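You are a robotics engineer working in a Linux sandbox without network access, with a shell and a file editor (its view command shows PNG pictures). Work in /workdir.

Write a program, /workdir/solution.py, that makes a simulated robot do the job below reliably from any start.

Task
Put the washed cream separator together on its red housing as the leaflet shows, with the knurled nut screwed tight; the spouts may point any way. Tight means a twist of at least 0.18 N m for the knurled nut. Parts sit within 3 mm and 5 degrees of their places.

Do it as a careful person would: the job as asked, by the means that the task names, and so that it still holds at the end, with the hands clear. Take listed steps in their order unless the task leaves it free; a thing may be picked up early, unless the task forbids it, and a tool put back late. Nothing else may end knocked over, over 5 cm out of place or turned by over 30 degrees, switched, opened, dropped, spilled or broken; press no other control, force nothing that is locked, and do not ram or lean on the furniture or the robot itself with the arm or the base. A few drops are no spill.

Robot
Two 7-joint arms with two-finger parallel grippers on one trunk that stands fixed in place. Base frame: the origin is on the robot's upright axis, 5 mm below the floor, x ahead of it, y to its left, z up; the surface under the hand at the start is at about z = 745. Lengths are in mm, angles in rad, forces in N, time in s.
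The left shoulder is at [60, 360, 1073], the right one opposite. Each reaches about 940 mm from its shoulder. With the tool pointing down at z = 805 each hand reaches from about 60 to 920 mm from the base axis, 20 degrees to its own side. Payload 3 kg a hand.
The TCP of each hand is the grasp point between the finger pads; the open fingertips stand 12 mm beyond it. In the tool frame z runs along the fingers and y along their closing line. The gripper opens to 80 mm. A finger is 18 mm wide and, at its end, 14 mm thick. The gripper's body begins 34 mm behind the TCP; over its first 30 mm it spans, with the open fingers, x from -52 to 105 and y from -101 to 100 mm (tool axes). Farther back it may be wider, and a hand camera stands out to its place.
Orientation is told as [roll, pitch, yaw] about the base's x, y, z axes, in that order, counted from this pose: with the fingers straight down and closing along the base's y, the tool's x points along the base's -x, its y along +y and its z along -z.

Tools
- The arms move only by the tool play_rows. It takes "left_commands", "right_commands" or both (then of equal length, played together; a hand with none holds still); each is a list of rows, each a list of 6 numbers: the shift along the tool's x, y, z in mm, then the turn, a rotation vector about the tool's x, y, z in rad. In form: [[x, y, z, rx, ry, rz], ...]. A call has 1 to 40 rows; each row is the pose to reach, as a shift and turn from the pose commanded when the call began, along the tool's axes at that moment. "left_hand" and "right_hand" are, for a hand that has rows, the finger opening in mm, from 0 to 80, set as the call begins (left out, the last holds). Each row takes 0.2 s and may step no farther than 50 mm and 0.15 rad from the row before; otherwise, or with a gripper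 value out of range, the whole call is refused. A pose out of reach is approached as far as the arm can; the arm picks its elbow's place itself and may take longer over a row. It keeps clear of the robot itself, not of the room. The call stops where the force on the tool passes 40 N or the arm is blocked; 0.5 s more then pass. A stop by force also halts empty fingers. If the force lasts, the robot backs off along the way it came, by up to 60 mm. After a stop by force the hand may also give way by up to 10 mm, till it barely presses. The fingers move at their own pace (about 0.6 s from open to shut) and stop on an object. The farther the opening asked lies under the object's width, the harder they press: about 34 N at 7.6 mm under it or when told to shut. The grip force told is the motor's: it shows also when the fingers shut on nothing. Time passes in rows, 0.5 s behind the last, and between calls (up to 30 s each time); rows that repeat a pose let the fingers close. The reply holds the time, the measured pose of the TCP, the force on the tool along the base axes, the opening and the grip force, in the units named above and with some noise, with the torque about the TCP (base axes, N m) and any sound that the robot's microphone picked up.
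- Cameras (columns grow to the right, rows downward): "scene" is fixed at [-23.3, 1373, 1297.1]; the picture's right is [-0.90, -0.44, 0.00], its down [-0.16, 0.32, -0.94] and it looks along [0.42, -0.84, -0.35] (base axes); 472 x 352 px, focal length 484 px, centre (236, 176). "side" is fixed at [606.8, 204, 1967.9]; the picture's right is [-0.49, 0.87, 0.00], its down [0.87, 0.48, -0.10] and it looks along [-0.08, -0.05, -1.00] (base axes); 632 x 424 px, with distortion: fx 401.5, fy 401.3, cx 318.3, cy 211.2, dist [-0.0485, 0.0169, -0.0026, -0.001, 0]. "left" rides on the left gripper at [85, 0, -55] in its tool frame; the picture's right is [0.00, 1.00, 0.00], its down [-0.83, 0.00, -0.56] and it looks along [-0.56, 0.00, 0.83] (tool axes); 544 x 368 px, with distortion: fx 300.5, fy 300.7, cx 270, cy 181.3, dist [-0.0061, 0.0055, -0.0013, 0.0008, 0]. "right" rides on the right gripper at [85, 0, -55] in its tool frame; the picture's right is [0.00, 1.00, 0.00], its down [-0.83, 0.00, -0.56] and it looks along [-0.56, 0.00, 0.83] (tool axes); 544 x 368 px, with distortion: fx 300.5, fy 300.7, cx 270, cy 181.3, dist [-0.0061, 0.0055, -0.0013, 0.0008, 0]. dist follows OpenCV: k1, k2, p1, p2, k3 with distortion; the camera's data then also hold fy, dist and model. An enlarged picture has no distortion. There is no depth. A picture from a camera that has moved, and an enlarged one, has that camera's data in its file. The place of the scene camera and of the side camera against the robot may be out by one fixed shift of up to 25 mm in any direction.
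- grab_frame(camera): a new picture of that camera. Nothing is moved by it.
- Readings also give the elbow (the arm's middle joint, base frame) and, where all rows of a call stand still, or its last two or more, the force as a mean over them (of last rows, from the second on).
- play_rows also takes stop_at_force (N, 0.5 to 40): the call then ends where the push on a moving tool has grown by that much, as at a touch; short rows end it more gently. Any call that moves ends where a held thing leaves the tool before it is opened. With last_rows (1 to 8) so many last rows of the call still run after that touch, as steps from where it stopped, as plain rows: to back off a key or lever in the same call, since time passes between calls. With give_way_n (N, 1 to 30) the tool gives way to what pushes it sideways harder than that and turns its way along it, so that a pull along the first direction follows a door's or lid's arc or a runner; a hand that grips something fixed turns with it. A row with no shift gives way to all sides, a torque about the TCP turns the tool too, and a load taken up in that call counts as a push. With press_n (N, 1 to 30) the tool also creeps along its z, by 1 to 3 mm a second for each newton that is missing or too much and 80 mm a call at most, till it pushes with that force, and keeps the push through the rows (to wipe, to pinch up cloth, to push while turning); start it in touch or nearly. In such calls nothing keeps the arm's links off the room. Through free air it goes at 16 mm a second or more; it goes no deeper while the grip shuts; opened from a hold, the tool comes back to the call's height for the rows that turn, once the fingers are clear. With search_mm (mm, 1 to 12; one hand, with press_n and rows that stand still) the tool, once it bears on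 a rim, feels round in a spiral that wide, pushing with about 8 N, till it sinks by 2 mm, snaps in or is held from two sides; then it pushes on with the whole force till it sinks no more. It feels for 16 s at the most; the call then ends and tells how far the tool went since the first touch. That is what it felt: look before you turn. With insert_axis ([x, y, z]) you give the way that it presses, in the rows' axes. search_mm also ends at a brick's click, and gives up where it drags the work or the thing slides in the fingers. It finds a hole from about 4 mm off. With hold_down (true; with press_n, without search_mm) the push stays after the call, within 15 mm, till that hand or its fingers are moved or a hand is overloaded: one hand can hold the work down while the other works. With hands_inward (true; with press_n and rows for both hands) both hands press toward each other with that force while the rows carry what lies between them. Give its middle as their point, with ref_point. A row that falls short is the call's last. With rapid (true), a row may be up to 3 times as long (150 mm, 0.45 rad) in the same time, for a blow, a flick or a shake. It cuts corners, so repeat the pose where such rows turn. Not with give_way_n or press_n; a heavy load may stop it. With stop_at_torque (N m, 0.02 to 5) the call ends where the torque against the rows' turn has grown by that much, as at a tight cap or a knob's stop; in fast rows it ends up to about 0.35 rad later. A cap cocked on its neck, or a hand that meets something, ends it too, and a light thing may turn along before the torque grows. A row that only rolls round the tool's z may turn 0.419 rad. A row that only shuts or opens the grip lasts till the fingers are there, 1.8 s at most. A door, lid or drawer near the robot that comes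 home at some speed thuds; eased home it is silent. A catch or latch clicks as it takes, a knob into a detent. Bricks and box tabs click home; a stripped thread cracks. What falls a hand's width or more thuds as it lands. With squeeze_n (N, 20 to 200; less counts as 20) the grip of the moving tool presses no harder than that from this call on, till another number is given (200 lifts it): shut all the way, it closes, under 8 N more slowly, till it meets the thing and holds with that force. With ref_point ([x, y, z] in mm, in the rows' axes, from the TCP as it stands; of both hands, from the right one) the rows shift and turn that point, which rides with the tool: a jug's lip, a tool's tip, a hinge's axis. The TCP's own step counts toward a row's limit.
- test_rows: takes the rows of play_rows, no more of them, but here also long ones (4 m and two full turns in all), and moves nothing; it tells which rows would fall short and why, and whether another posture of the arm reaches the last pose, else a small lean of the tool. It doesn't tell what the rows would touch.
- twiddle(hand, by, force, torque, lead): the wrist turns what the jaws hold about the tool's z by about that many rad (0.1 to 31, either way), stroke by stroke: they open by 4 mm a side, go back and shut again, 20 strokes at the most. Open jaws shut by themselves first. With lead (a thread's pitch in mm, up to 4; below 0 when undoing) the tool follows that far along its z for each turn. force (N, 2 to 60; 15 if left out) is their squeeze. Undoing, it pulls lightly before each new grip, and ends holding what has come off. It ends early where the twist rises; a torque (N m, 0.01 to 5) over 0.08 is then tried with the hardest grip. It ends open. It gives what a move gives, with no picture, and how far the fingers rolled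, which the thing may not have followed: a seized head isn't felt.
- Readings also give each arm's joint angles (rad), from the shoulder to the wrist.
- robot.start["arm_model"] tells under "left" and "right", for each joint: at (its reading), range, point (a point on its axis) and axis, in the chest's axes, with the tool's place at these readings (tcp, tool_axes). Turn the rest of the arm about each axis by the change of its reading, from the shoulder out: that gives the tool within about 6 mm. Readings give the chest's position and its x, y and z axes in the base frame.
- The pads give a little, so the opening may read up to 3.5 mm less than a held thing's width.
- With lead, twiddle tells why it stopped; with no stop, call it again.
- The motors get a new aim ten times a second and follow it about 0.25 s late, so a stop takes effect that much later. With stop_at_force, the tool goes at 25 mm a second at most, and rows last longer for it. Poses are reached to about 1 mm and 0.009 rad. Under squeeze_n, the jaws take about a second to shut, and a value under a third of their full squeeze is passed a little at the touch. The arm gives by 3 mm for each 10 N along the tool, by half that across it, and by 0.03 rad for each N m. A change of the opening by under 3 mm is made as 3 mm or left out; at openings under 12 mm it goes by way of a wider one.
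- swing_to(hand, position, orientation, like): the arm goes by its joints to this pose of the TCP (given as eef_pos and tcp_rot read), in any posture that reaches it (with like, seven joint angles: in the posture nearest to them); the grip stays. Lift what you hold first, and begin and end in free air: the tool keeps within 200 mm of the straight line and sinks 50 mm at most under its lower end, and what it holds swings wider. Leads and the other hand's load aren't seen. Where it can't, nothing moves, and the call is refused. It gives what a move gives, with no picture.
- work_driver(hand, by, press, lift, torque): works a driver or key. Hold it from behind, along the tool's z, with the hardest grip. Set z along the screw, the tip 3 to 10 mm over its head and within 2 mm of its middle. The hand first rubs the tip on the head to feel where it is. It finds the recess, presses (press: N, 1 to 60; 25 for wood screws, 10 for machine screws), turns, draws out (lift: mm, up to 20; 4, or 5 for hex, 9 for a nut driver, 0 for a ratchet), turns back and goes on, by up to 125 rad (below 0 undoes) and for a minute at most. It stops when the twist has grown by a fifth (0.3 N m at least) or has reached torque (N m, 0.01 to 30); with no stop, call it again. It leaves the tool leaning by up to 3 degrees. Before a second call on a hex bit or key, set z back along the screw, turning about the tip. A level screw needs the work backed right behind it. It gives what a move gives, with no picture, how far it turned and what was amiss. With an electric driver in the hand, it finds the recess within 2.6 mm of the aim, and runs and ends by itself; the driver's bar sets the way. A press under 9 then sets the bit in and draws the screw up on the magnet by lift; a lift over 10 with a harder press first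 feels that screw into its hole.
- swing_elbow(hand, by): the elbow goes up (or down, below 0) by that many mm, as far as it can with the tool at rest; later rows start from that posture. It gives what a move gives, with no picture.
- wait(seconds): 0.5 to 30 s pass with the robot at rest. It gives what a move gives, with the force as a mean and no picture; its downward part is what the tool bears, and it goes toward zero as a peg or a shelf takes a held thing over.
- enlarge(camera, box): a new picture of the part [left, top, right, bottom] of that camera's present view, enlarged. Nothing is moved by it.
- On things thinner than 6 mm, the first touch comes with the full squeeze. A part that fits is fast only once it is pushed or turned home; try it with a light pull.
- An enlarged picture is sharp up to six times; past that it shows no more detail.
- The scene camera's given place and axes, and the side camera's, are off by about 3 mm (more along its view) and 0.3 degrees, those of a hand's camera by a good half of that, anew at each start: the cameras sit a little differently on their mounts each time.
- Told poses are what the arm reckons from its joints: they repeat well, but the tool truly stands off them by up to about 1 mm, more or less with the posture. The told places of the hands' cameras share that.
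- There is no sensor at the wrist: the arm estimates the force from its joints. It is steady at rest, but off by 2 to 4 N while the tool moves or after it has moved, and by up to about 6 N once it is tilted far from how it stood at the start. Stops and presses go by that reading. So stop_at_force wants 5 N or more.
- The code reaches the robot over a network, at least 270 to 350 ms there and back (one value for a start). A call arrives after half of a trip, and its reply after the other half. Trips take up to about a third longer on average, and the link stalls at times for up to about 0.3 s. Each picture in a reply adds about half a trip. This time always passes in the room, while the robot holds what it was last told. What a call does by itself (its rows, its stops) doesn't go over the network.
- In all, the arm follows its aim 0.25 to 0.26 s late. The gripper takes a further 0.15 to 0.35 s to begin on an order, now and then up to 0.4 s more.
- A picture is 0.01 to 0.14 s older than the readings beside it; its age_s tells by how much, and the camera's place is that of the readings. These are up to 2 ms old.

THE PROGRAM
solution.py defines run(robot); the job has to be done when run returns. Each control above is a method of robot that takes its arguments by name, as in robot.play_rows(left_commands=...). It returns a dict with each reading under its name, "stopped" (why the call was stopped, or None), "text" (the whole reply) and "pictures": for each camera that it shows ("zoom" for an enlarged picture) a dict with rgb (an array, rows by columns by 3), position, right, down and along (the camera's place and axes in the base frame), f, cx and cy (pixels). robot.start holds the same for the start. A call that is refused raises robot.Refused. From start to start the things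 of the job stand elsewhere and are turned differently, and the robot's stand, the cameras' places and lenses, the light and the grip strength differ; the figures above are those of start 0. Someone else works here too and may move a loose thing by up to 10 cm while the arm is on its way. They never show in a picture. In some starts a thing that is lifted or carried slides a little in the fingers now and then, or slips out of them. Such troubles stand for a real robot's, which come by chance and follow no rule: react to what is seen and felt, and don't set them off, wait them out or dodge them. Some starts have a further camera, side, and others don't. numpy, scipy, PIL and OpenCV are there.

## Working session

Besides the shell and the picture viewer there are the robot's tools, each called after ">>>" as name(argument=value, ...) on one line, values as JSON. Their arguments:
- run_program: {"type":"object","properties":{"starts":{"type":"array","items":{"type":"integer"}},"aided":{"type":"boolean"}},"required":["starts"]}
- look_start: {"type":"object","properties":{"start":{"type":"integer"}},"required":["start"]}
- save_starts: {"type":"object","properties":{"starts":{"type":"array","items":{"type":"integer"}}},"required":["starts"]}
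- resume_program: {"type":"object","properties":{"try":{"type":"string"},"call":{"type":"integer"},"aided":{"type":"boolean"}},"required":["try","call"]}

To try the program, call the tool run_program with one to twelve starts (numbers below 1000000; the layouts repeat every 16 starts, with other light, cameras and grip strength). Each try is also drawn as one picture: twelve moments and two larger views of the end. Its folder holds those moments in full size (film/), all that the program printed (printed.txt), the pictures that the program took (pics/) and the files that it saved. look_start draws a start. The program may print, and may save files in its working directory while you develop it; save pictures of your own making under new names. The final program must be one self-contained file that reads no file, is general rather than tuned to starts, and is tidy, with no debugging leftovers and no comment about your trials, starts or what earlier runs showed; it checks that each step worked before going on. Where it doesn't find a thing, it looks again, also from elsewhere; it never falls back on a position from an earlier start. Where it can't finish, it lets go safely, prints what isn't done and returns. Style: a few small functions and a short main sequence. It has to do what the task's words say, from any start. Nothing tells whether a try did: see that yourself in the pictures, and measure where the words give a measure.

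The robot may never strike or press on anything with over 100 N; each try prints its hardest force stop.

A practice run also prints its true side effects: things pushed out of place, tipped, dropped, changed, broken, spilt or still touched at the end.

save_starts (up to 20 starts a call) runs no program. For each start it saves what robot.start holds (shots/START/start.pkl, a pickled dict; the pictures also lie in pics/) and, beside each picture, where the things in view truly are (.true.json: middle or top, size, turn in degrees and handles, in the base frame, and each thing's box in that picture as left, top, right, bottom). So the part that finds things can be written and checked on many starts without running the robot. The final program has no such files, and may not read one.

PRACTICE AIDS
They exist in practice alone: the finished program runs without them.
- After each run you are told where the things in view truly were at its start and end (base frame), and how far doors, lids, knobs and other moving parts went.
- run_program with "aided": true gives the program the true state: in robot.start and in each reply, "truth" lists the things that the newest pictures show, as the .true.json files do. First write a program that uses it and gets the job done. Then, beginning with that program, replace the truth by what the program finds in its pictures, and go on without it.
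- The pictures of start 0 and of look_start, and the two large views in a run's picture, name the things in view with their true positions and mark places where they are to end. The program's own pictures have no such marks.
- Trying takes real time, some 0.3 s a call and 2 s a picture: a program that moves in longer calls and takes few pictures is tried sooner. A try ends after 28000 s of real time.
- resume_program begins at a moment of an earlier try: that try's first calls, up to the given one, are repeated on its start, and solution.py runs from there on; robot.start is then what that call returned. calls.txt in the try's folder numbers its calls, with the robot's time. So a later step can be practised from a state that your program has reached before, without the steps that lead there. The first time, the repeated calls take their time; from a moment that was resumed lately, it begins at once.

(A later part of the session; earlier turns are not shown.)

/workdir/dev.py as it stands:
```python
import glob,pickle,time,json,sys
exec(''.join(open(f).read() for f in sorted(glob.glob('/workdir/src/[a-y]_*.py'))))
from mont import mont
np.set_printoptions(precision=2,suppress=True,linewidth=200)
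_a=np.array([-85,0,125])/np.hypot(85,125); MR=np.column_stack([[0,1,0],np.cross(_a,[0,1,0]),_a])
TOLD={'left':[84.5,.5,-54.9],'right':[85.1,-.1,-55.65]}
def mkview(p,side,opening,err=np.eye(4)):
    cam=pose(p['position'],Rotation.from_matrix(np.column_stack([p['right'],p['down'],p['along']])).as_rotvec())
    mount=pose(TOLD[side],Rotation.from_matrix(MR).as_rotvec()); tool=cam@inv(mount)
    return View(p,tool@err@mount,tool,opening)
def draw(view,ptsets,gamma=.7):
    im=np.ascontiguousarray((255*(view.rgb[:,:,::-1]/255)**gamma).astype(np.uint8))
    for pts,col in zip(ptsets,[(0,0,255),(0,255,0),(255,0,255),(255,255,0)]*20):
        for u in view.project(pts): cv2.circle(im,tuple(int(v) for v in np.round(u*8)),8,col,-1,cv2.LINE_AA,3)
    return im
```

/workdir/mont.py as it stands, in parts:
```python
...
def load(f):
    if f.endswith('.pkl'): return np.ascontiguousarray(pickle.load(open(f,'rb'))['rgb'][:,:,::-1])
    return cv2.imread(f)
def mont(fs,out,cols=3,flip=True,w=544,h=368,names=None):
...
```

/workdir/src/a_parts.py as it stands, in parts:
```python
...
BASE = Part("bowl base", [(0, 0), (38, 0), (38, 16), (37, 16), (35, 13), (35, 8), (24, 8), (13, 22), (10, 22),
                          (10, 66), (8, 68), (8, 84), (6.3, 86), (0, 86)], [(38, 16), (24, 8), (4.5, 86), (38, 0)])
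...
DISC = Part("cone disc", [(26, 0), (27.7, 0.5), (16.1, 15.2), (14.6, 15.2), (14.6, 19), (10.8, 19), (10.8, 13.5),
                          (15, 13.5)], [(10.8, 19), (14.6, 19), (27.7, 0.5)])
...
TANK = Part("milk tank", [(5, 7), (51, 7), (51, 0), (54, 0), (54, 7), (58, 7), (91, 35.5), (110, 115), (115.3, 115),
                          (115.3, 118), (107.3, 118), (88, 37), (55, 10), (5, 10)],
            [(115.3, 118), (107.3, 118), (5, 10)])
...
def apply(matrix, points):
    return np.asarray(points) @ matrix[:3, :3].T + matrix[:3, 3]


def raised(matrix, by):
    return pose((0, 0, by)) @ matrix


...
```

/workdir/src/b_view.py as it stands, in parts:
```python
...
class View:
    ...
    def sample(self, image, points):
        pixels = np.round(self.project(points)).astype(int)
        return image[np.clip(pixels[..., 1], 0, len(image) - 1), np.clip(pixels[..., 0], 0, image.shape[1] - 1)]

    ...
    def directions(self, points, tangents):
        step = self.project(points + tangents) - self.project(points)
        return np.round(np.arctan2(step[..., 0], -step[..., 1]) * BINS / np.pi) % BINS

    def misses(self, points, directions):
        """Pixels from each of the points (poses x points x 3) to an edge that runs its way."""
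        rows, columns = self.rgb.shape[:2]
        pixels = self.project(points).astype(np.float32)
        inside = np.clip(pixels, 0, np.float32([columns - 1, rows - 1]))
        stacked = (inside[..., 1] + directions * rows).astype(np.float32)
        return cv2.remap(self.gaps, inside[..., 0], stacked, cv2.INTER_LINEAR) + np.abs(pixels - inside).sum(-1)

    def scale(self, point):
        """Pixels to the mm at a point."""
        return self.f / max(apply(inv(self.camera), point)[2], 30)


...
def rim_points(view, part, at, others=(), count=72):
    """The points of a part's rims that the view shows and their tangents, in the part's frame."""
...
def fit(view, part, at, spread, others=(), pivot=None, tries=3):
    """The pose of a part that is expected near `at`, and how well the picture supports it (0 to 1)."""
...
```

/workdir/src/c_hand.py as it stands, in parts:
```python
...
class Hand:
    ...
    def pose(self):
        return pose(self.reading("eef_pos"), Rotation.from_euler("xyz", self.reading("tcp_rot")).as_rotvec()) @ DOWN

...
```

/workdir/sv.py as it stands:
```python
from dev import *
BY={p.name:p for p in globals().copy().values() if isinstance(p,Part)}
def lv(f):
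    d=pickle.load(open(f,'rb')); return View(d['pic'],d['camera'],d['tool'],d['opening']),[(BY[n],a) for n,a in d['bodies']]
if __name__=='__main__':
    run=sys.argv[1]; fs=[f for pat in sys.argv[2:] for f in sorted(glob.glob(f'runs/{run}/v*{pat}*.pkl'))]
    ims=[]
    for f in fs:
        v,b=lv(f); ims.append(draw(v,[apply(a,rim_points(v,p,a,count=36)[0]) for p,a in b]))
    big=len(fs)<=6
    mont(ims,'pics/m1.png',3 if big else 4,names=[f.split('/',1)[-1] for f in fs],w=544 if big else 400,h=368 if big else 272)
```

View /workdir/pics/m1.png

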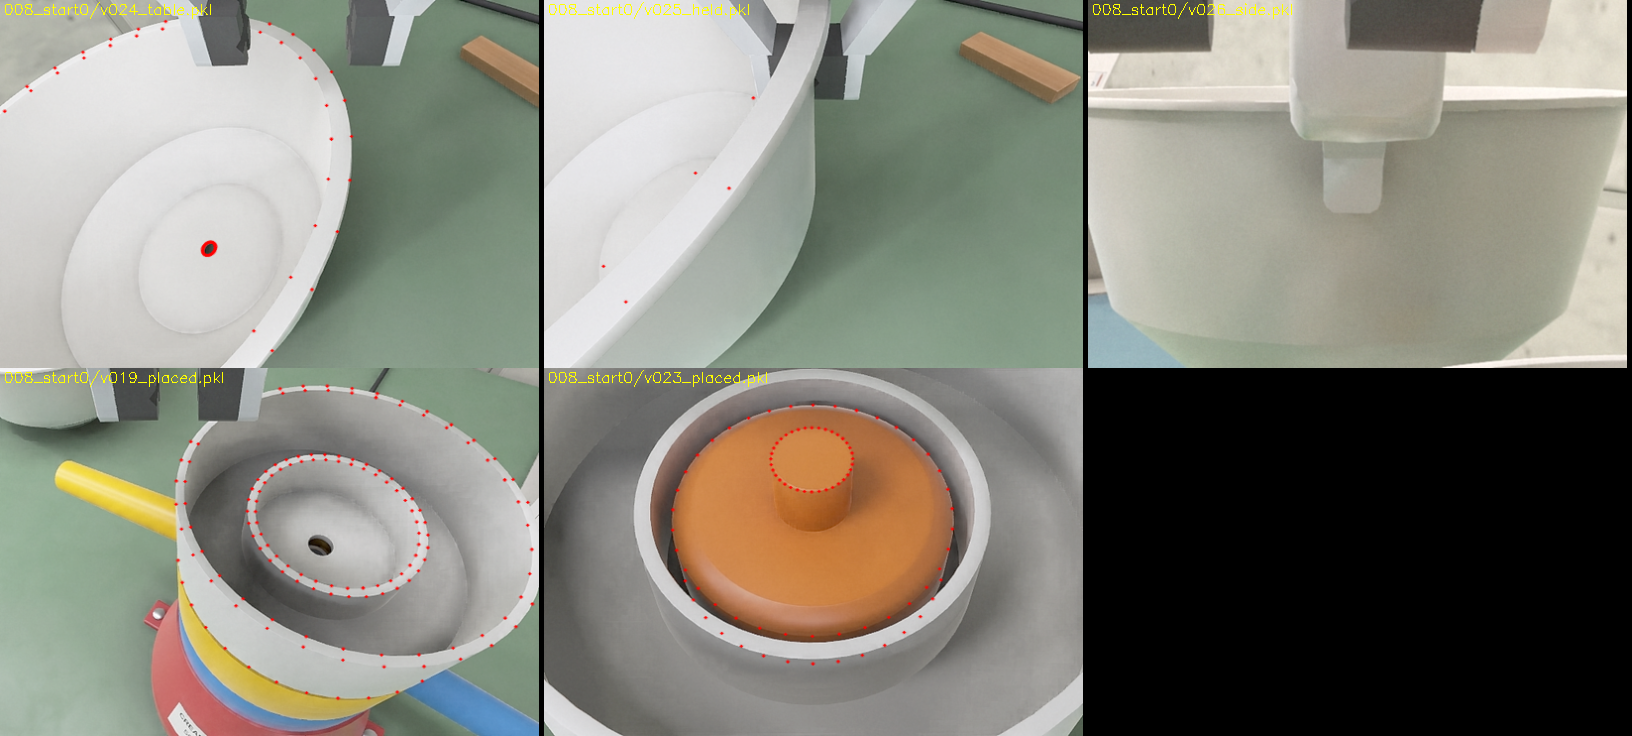

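View /workdir/pics/all_side.png

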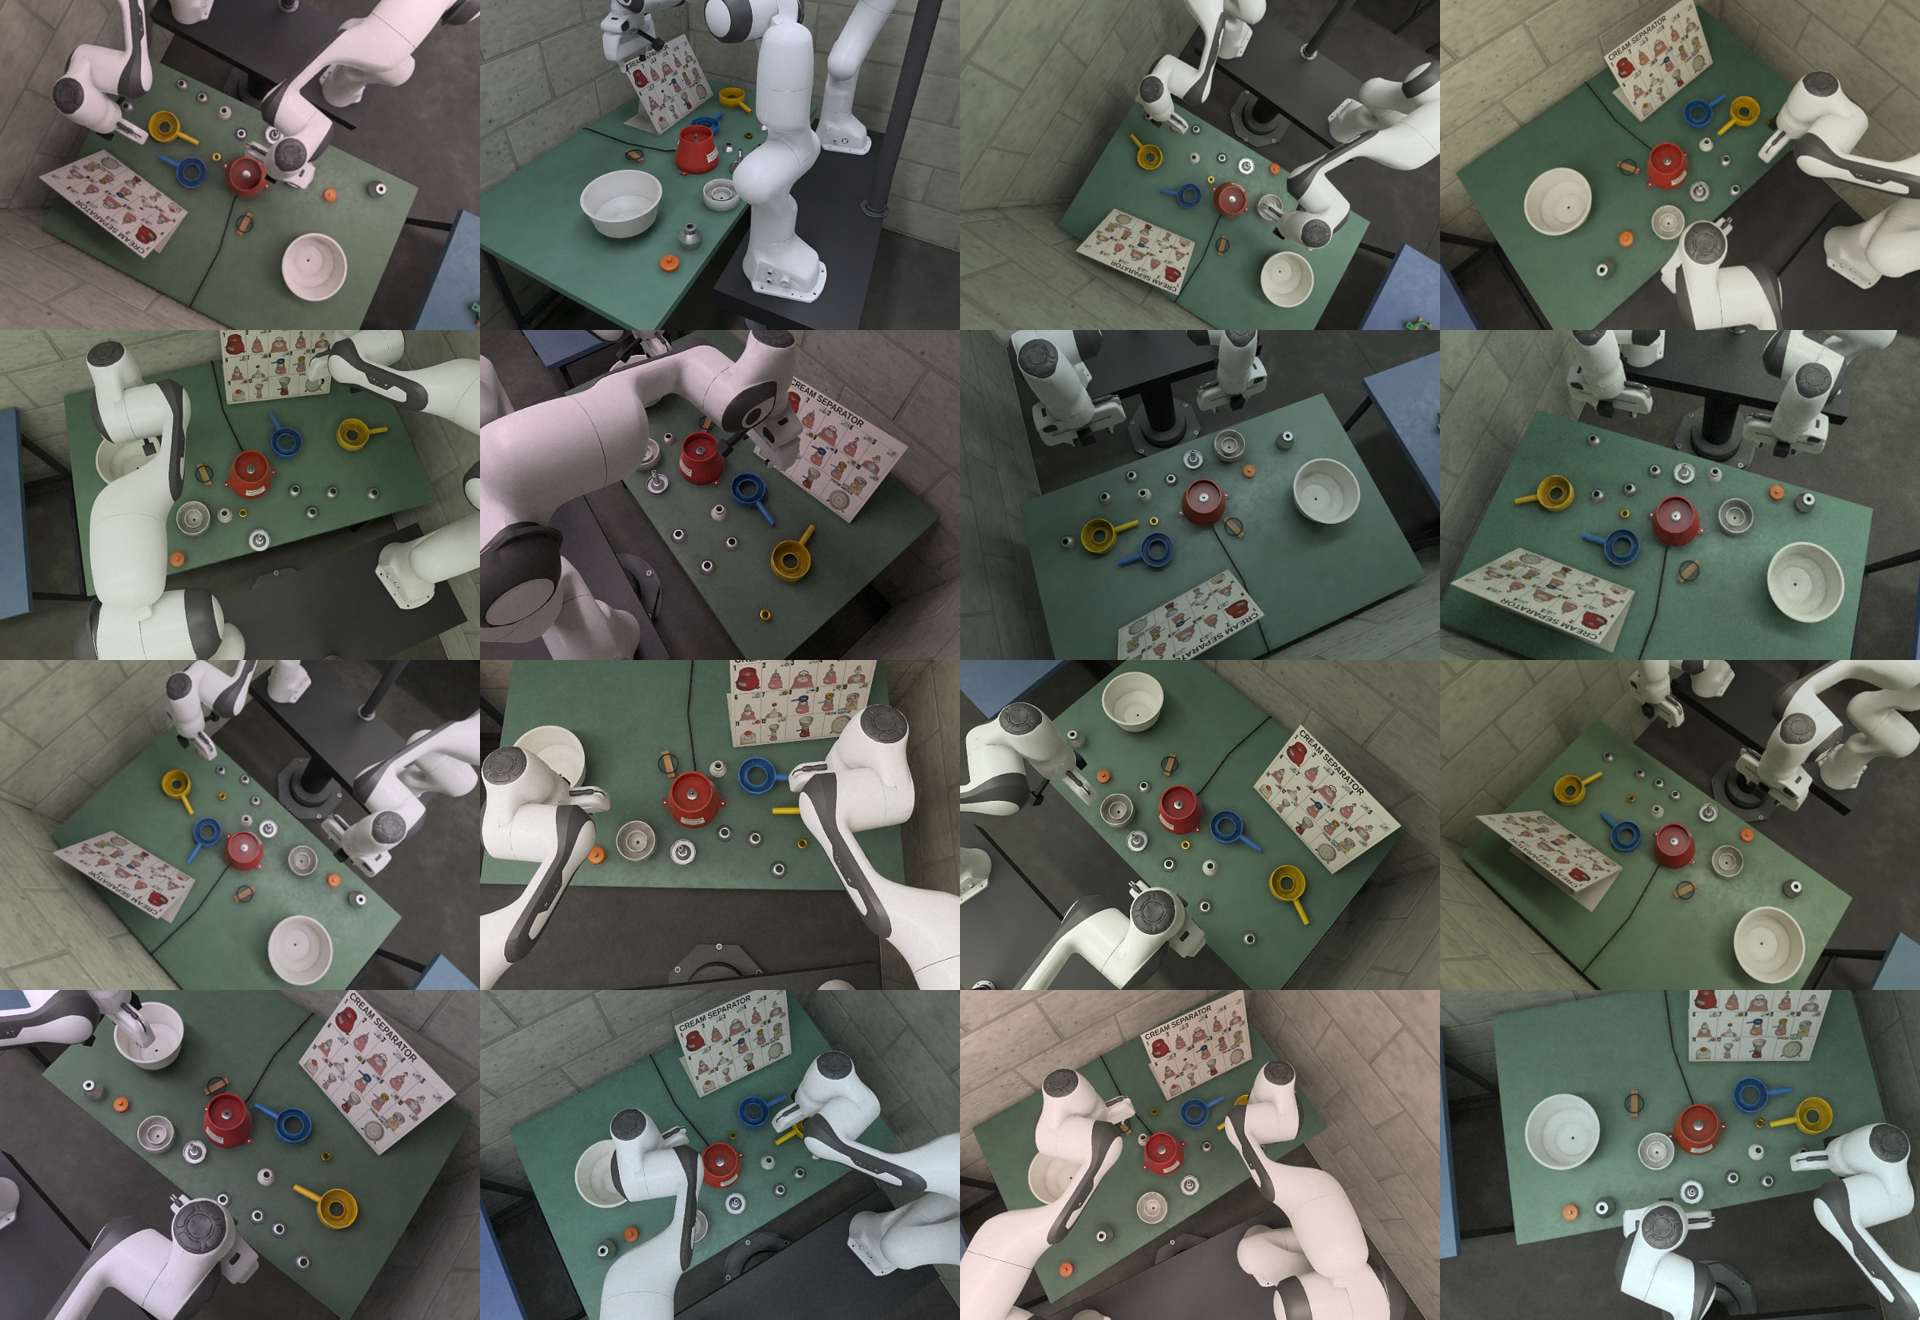

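```bash
cd /workdir && tail -12 runs/008_start0/log.txt | cut -c1-200; cat meas.py meas2.py; ls runs/007_start0/*.pkl | xargs -n1 basename | tr '\n' ' '
```

```text
   truth [([552.0, 190.0, 948.0], 0, [934.0, 963.0], [52.0, 52.0, 29.0], 33.0)]
23 placed float [552.44 189.18 933.32] ax [-0.12  0.21] d [0.44 0.07 2.99] q 0.90 t 766.2
   truth [([552.0, 190.0, 948.0], 0, [934.0, 963.0], [52.0, 52.0, 29.0], 33.0)]
24 table milk tank [715.37 555.64 743.91] ax [0. 0.] d [ 0.37 -0.36 -1.09] q 0.86 t 772.0
   down [664.1 462.3 844.5] F [-0.3  0.4 -1.2] M [0.02 0.1  0.1 ] op 29.8 0.1 None t 781.1 []
   err [-0.12  0.29 -0.13]
   grip [664.2 462.3 845. ] F [ 0.4  0.9 -0.2] M [0.12 0.11 0.  ] op 3.7 33.8 None t 784.5 []
   lift [663.4 462.2 874.3] F [ 0.   0.  -4.7] M [-0.27  0.14  0.  ] op 3.6 34.2 None t 786.2 []
25 held milk tank [714.24 556.01 773.73] ax [ 0.25 -0.27] d [0. 0. 0.] q 0.00 t 786.2
   truth [([712.0, 556.0, 832.0], 0, [772.0, 892.0], [231.0, 231.0, 118.0], 109.0)]
   truth [([712.0, 555.0, 932.0], 0, [872.0, 992.0], [231.0, 231.0, 118.0], 109.0)]
   tank [663.6 461.7 974.7] F [-0.6  0.1 -5.2] M [-0.2  0.1 -0.1] op 3.6 33.8 None t 790.0 []
# measure (r,z) circles of a part: edge-energy map over (r,z), given the axis
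from base import *
from scipy.ndimage import map_coordinates, maximum_filter
from scipy.optimize import minimize
import sys
def grad(pic):
    im=cv2.GaussianBlur(pic['rgb'].astype(np.float32),(0,0),0.8)
    return cv2.Sobel(im,cv2.CV_32F,1,0)/8,cv2.Sobel(im,cv2.CV_32F,0,1)/8
A=np.linspace(0,2*np.pi,120,endpoint=False)
def score(pic,g,c,r,z):
    r=np.atleast_1d(r)[:,None]; z=np.atleast_1d(z)[:,None]
    P=np.stack([c[0]+r*np.cos(A),c[1]+r*np.sin(A),c[2]+z+0*A+0*r],-1)
    Q=np.stack([c[0]+r*np.cos(A+.01),c[1]+r*np.sin(A+.01),c[2]+z+0*A+0*r],-1)
    u=project(pic,P).astype(np.float32); t=project(pic,Q)-u; t/=np.linalg.norm(t,axis=-1,keepdims=True)
    gx=cv2.remap(g[0],u[...,0],u[...,1],cv2.INTER_LINEAR); gy=cv2.remap(g[1],u[...,0],u[...,1],cv2.INTER_LINEAR)
    n=np.linalg.norm(gx*t[...,1:]-gy*t[...,:1],axis=-1); a=np.linalg.norm(gx*t[...,:1]+gy*t[...,1:],axis=-1)
    return np.sqrt(np.maximum(n-1.5*a,0)).mean(-1)
def rzmap(pic,c,key,rmax,zmax):
    g=grad(pic)
    best=max(((score(pic,g,[c[0]+dx,c[1]+dy,c[2]],key[0]+dr,key[1])[0],dx,dy,dr) for dx in np.arange(-5,5.1,.5) for dy in np.arange(-5,5.1,.5) for dr in (-.5,0,.5)))
    o=minimize(lambda x:-score(pic,g,[c[0]+x[0],c[1]+x[1],c[2]],key[0]+x[2],key[1])[0],np.array(best[1:])+.01,method='Nelder-Mead',options=dict(initial_simplex=np.array(best[1:])+np.vstack([np.zeros(3),np.eye(3)*.3]))).x
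    cc=[c[0]+o[0],c[1]+o[1],c[2]]
    rs=np.arange(1,rmax,.1); zs=np.arange(-3,zmax,.2)
    return np.array([score(pic,g,cc,rs,z) for z in zs]),rs,zs,cc,o[2]
if __name__=='__main__':
  d='runs/003_start0/'
  items=[('base',[355,213],(38,16),42,90,'ab'),('ring',[713,275],(34,14),38,22,'ab'),('chamber',[441,362],(58,43),62,48,'abc'),('float',[455,516],(7,29),30,33,'abc'),('hood',[348,665],(19,62),38,66,'abc'),('tank',[715,556],(115.5,118),120,124,'abc'),
      ('disc',[365,-117],(11.5,19),32,24,'abc'),('necked',[374,-8],(15,33),32,38,'ab'),('nut',[544,51],(8.2,12),20,16,'ab'),('blue',[644,0],(58,37),62,42,'ab'),('yellow',[543,-183],(58,45),62,50,'abc')]
  for n,c,key,rm,zm,vs in items:
    Ms=[]
    for v in vs:
        M,rs,zs,cc,dr=rzmap(pickle.load(open(d+n+'_'+v+'.pkl','rb')),c+[745],key,rm,zm); Ms.append(M)
        print(n,v,np.round(cc,1),round(dr,2),end='; ')
    M=np.prod(Ms,0)**(1/len(Ms))
    pk=np.argwhere((M==maximum_filter(M,(15,15))))
    pk=sorted(pk,key=lambda p:-M[tuple(p)])[:12]
    print('\n   ',[(round(float(rs[j]),1),round(float(zs[i]),1),round(float(M[i,j]),1)) for i,j in pk])
from meas import *
from scipy.optimize import least_squares
np.set_printoptions(precision=2,suppress=True,linewidth=200)
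def corrected(pic,k):
    C=np.array([pic['right'],pic['down'],pic['along']]).T
    C2=C@Rot.from_rotvec(k[3:]/1000).as_matrix()
    return dict(pic,position=pic['position']+C@k[:3],right=C2[:,0],down=C2[:,1],along=C2[:,2])
def ring(c,r,z,a): return np.stack([c[0]+r*np.cos(a),c[1]+r*np.sin(a),c[2]+z+0*a],-1)
def edges(pic,c,r,z,W):
    u=project(pic,ring(c,r,z,A)); t=project(pic,ring(c,r,z,A+.01))-u; t/=np.linalg.norm(t,axis=1,keepdims=True); n=t[:,::-1]*[1,-1]
    s=np.arange(-W,W+.01,.1); q=(u[:,None]+n[:,None]*s[:,None]).astype(np.float32)
    g=grad(pic); m=np.linalg.norm(cv2.remap(g[0],q[...,0],q[...,1],cv2.INTER_CUBIC)*n[:,None,:1]+cv2.remap(g[1],q[...,0],q[...,1],cv2.INTER_CUBIC)*n[:,None,1:],axis=-1)
    i=m.argmax(1); ok=(i>0)&(i<len(s)-1)&(m.max(1)>3)
    return A[ok],q[np.arange(len(A)),i][ok],n[ok]
if __name__=='__main__':
  pics=[pickle.load(open(f'runs/005_start0/housing_{i}.pkl','rb')) for i in range(6)]
  gs=[grad(p) for p in pics]
  best=max((sum(score(p,g,[x,y,z],np.array([60,55]),0).sum() for p,g in zip(pics[:1]+pics[4:5],gs[:1]+gs[4:5])),x,y,z) for x in range(548,566) for y in range(184,198) for z in range(855,868,1))
  print(best)
  x=np.r_[best[1:],np.zeros(6),60,55].astype(float)
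  for W in (5,3,2,2):
    E=[[edges(corrected(p,x[3:9]),x[:3],r,0,W) for r in x[9:]] for p in pics]
    def res(x): return np.concatenate([((project(corrected(p,x[3:9]),ring(x[:3],r,0,a))-q)*n).sum(1) for p,e in zip(pics,E) for r,(a,q,n) in zip(x[9:],e)]+[x[3:6]*.5,x[6:9]*.3])
    x=least_squares(res,x,loss='soft_l1').x; print(x,np.std(res(x)))
  rs=np.arange(1,100,.1); zs=np.arange(-150,20,.2)
  Ms=[np.array([score(corrected(p,x[3:9]),g,x[:3],rs,z) for z in zs]) for p,g in zip(pics,gs)]
  M=np.mean(Ms,0)
  pk=sorted(np.argwhere((M==maximum_filter(M,(15,15)))),key=lambda p:-M[tuple(p)])[:22]
  print([(round(float(rs[j]),1),round(float(zs[i]),1),round(float(M[i,j]),1)) for i,j in pk])
  for p,e in zip(pics,E):
    print(least_squares(lambda c:np.concatenate([((project(corrected(p,x[3:9]),ring(c,r,0,a))-q)*n).sum(1) for r,(a,q,n) in zip(x[9:],e)]),x[:3],loss='soft_l1',f_scale=.3).x)
state.pkl v001_housing.pkl v002_housing.pkl v003_table.pkl v004_held.pkl v005_hover.pkl v006_placed.pkl v007_table.pkl v008_held.pkl v009_hover.pkl v010_placed.pkl v011_table.pkl v012_held.pkl v013_hover.pkl v014_placed.pkl v015_table.pkl v016_held.pkl v017_hover.pkl v018_placed.pkl v019_table.pkl v020_held.pkl v021_hover.pkl v022_placed.pkl v023_table.pkl v024_held.pkl v025_hover.pkl v026_placed.pkl v027_table.pkl v028_held.pkl v029_hover.pkl v030_placed.pkl v031_table.pkl v032_held.pkl v033_hover.pkl v034_placed.pkl 
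```

```bash
cd /workdir && python sv.py 007_start0 002 003 004 005 006 010 007 008 009 013 014 030 && python - <<'EOF'
from sv import *
fs=[glob.glob(f'runs/007_start0/v{p}*')[0] for p in '002 003 005 006 008 009 010 014 030'.split()]
ims=[]
for f in fs:
    v,b=lv(f); ims.append(draw(v,[apply(a,rim_points(v,p,a,count=24)[0]) for p,a in b]))
mont(ims,'pics/m1.png',3,names=[f.split('/')[-1] for f in fs])
EOF
```

```text
(no output)
```

View /workdir/pics/m1.png

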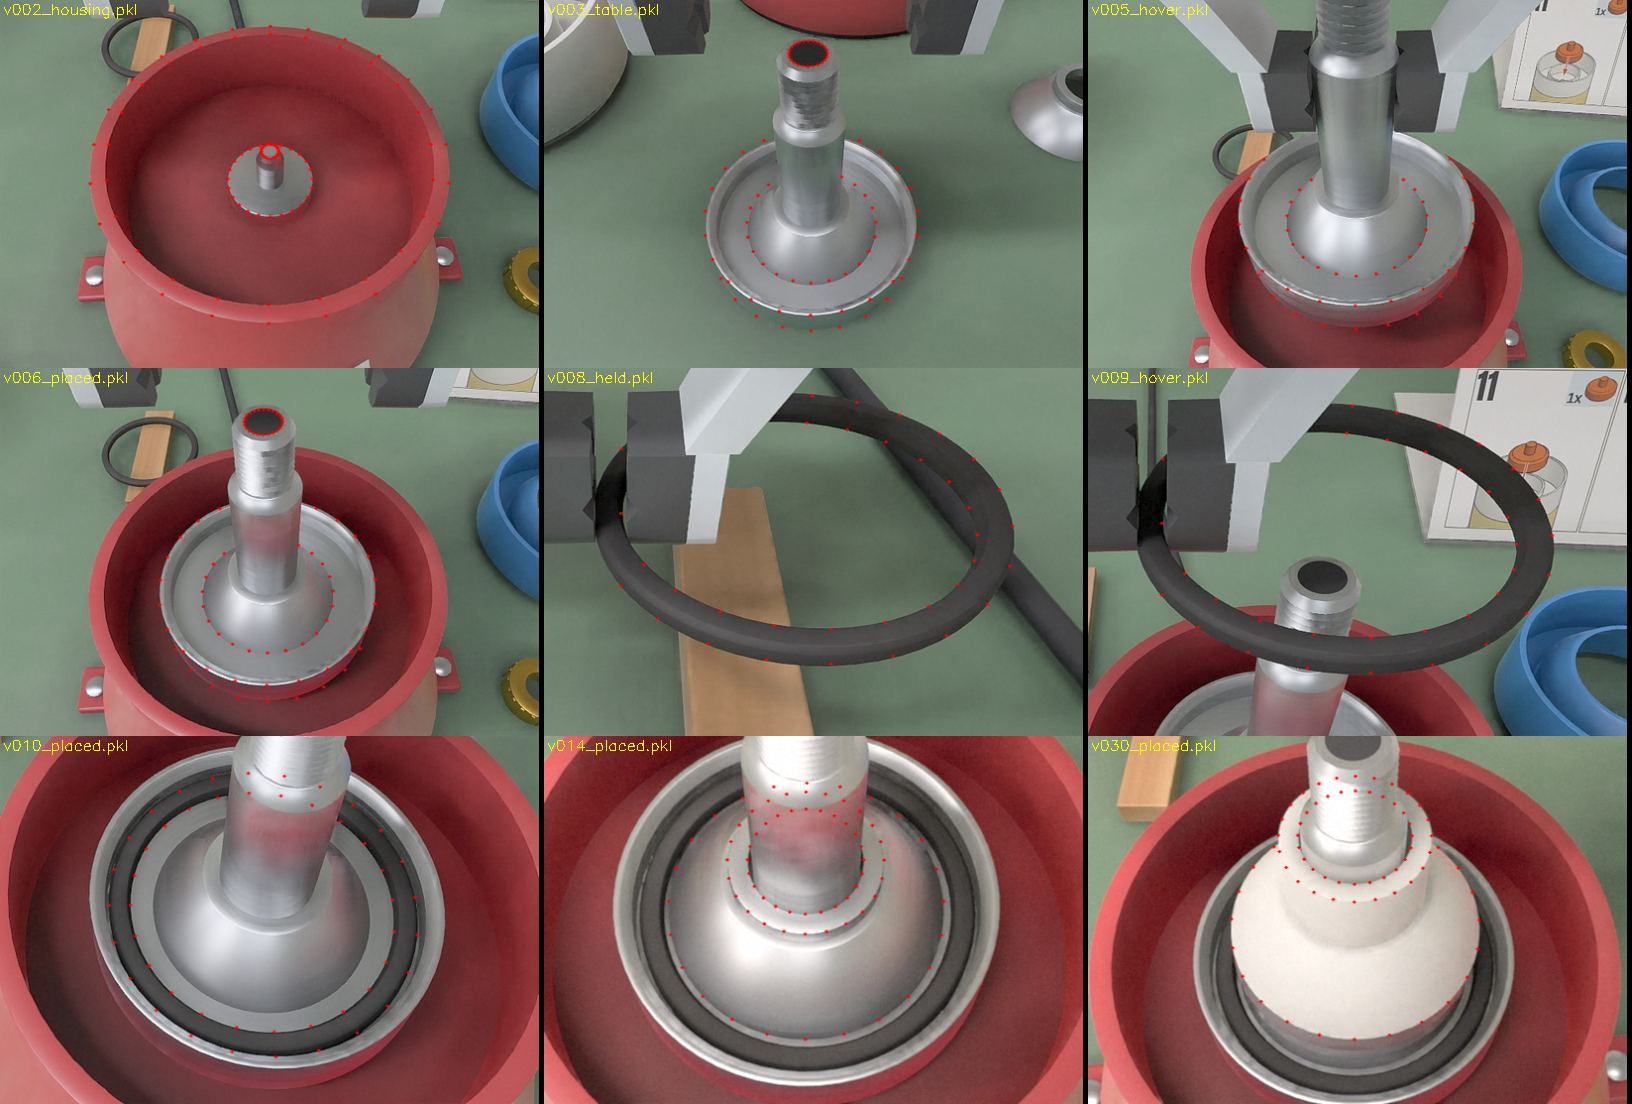

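```bash
cd /workdir && cat > refine.py <<'EOF'
from sv import *
import dataclasses
def cost(v,part,at,rim,ref,others):
    p=dataclasses.replace(part,rims=[ref]); 
    key=(id(v),ref)
    if key not in CACHE: CACHE[key]=rim_points(v,p,at,others,count=180)
    P,T=CACHE[key]
    if len(P)<5: return np.zeros(0)
    P=P*[rim[0]/ref[0],rim[0]/ref[0],0]+[0,0,rim[1]]; W=apply(at,P)
    return np.minimum(v.misses(W[None],v.directions(W,T@at[:3,:3].T))[0]/v.scale(W.mean(0)),.8)
CACHE={}
def refine(part,data,rounds=3,span=2):
    for it in range(rounds):
        data=[(v,fit(v,part,at,sp,o,tries=2),sp,o) for v,at,sp,o in data]
        print('support',np.array([d[1][1] for d in data]))
        data=[(v,f[0],sp,o) for v,f,sp,o in data]; CACHE.clear(); new=[]
        for rim in part.rims:
            c=[(np.concatenate([cost(v,part,at,(rim[0]+dr,rim[1]+dz),rim,o) for v,at,sp,o in data]).mean(),round(rim[0]+dr,1),round(rim[1]+dz,1)) for dr in np.arange(-1.5,1.6,.15) for dz in np.arange(-span,span+.1,.25)]
            new.append(min(c))
        print([(float(r),float(z),round(float(c),2)) for c,r,z in new])
    return data
def get(run,n): return lv(glob.glob(f'runs/{run}/v{n:03d}*')[0])
if __name__=='__main__':
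    xy=(2,2,.01,0,0,0)
    data=[]
    for n in (3,6,10,14,18,22,26):
        v,b=get('007_start0',n); at=pose((*b[0][1][:2,3],744.35+(93 if n>3 else 0))); data.append((v,at,xy,[] if n<14 else [(DISC,raised(at,9))]))
    BASE.rims=[(38,15),(24,8),(4.5,86),(38,1)]
    refine(BASE,data,1)
    v,b=get('008_start0',24); TANK.rims+=[(88,37),(55,10),(91,35.5)]
    refine(TANK,[(v,pose((715.4,555.6,744.35)),xy,[])],1,4)
    v2,b2=get('008_start0',25)
    mont([draw(w,[apply(a,rim_points(w,TANK,a,count=180)[0])],2.5) for w,a in ((v,b[0][1]),(v2,b2[0][1]))],'pics/m1.png',2,w=816,h=552)
EOF
python refine.py
```

```text
support [0.73 0.77 0.7  0.97 0.98 0.98 0.98]
[(37.8, 14.8, 0.1), (24.2, 6.0, 0.27), (4.6, 86.0, 0.1), (37.8, -0.5, 0.18)]
support [0.69]
[(115.0, 118.0, 0.17), (107.2, 117.8, 0.2), (4.5, 9.0, 0.22), (89.5, 38.5, 0.24), (55.9, 8.5, 0.37), (92.5, 38.8, 0.04)]
```

View /workdir/pics/m1.png

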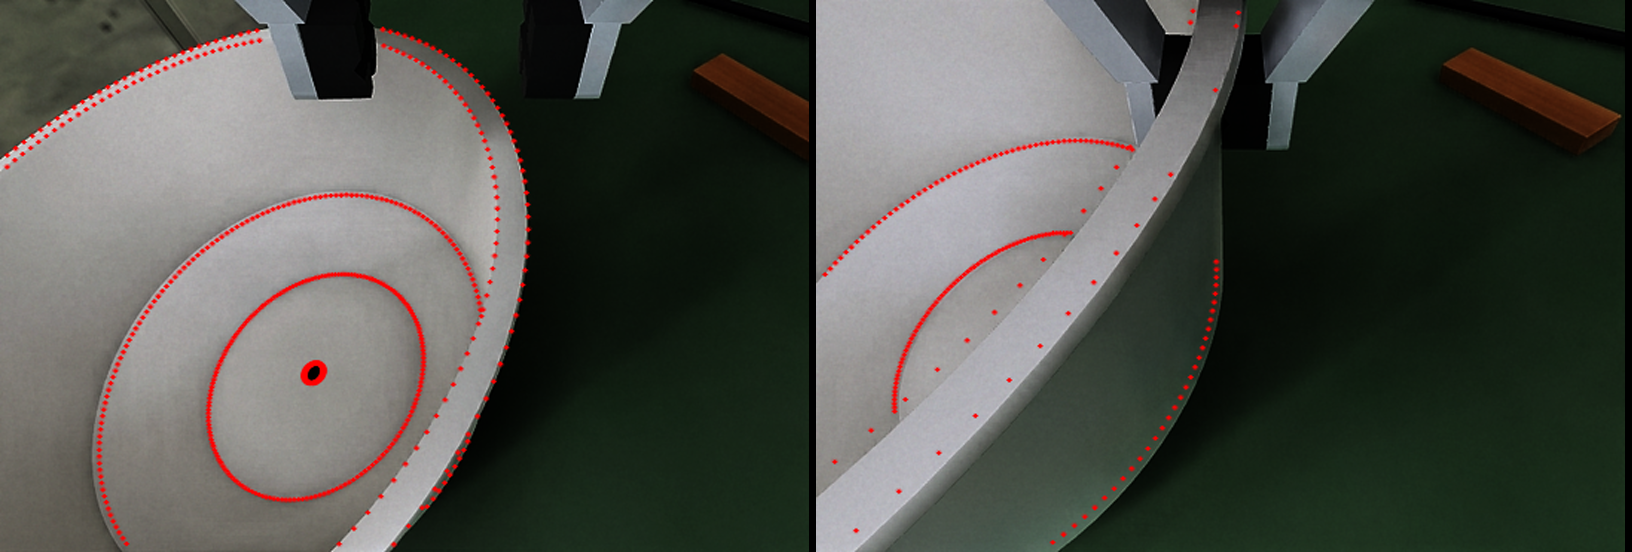

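```bash
cd /workdir && cat > t3.py <<'EOF'
from sv import *
from collections import defaultdict
import os
S=defaultdict(list)
def tpose(t):
    c=np.array(t['centre'],float); c[2]=t['foot_top_z'][0]; y=np.radians(t['yaw'])
    if 'spout' in t['name']: c[:2]-=44*np.array([np.cos(y),np.sin(y)])
    return pose(c,(0,0,y))
def allviews():
    for s in (0,1,2,3,8,14,15):
        V=pickle.load(open(f'runs/006_start{s}/views.pkl','rb'))
        for i in (0,3,6,8): yield s,mkview(V[i],V[i]['side'],V[i]['opening']),V[i]['truth']
    for s in list(range(33))+[48,64,80]:
        d=pickle.load(open(f'shots/{s}/start.pkl','rb'))
        for c in ('left','right'): yield s,mkview(d['pictures'][c],c,80),json.load(open(glob.glob(f'shots/{s}/pics/*{c}*.true.json')[0]))['things']
if __name__=='__main__':
  for s,v,T in allviews():
    hsv=cv2.cvtColor(cv2.blur(v.rgb,(3,3)).astype(np.float32)/255,cv2.COLOR_RGB2HSV)
    for t in T:
        if t['name'] not in BY: continue
        p=BY[t['name']]; at=tpose(t); a=np.linspace(0,6.28,40)
        r,z=max(p.rims) if p.name!='milk tank' else (100,118)
        k=1 if p.cord else .8
        for key,P in ((p.name,np.c_[k*r*np.cos(a),k*r*np.sin(a),z+0*a]),('table',np.c_[(r+22)*np.cos(a),(r+22)*np.sin(a),0*a])):
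            if key=='table' and p.height>40: continue
            W=apply(at,P); ok=v.sample(v.free,W)
            if ok.mean()>.9: S[key].append(np.median(v.sample(hsv,W),0))
    m=((hsv[...,0]>335)|(hsv[...,0]<12))&(hsv[...,1]>.45)
    if m.sum()>2500: x=hsv[m]; x[:,0]=(x[:,0]+180)%360-180; S['red'].append(np.median(x,0))
  for k,x in S.items(): print(k,len(x),*[np.percentile(np.array(x)[:,i],[0,5,50,95,100]) for i in range(3)])
EOF
python t3.py
```

```text
bowl base 46 [  7.06  14.04 111.   321.88 332.52] [0.02 0.02 0.06 0.16 0.18] [0.35 0.37 0.54 0.89 0.99]
rubber ring 61 [  1.36   4.37  90.   145.71 354.97] [0.09 0.12 0.19 0.78 0.91] [0.13 0.14 0.21 0.41 0.48]
table 364 [  3.86  86.48 130.22 164.52 245.55] [0.11 0.14 0.21 0.29 0.85] [0.23 0.29 0.38 0.52 0.65]
cone disc 159 [ 25.36  42.98  91.67 164.16 180.  ] [0.03 0.06 0.13 0.21 0.26] [0.24 0.26 0.34 0.43 0.47]
necked disc 64 [  2.59  10.98  55.14 209.92 358.88] [0.02 0.03 0.1  0.58 0.89] [0.38 0.45 0.56 0.72 0.79]
bowl hood 25 [ 38.38  40.24  98.75 150.   168.  ] [0.06 0.07 0.14 0.18 0.19] [0.29 0.32 0.38 0.43 0.44]
skim milk spout 58 [204.59 208.57 213.63 218.31 219.51] [0.57 0.62 0.73 0.78 0.81] [0.2  0.22 0.3  0.4  0.42]
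float chamber 31 [ 16.36  23.36  46.96 243.38 335.  ] [0.02 0.03 0.11 0.21 0.29] [0.32 0.37 0.47 0.61 0.67]
float 31 [15.93 19.6  24.77 29.88 32.52] [0.57 0.59 0.69 0.79 0.83] [0.59 0.61 0.7  0.86 0.91]
knurled nut 65 [ 6.1  38.92 44.79 59.32 64.71] [0.44 0.59 0.72 0.85 0.86] [0.17 0.19 0.28 0.48 0.74]
red 91 [-7.06 -0.97  5.11 11.04 11.65] [0.57 0.63 0.74 0.83 0.86] [0.24 0.3  0.42 0.57 0.62]
cream spout 38 [37.64 38.36 44.45 47.37 47.78] [0.79 0.85 0.94 1.   1.  ] [0.31 0.33 0.43 0.6  0.7 ]
milk tank 7 [  9.75  15.01  36.75 128.29 142.5 ] [0.03 0.03 0.07 0.16 0.17] [0.62 0.63 0.69 0.77 0.77]
```

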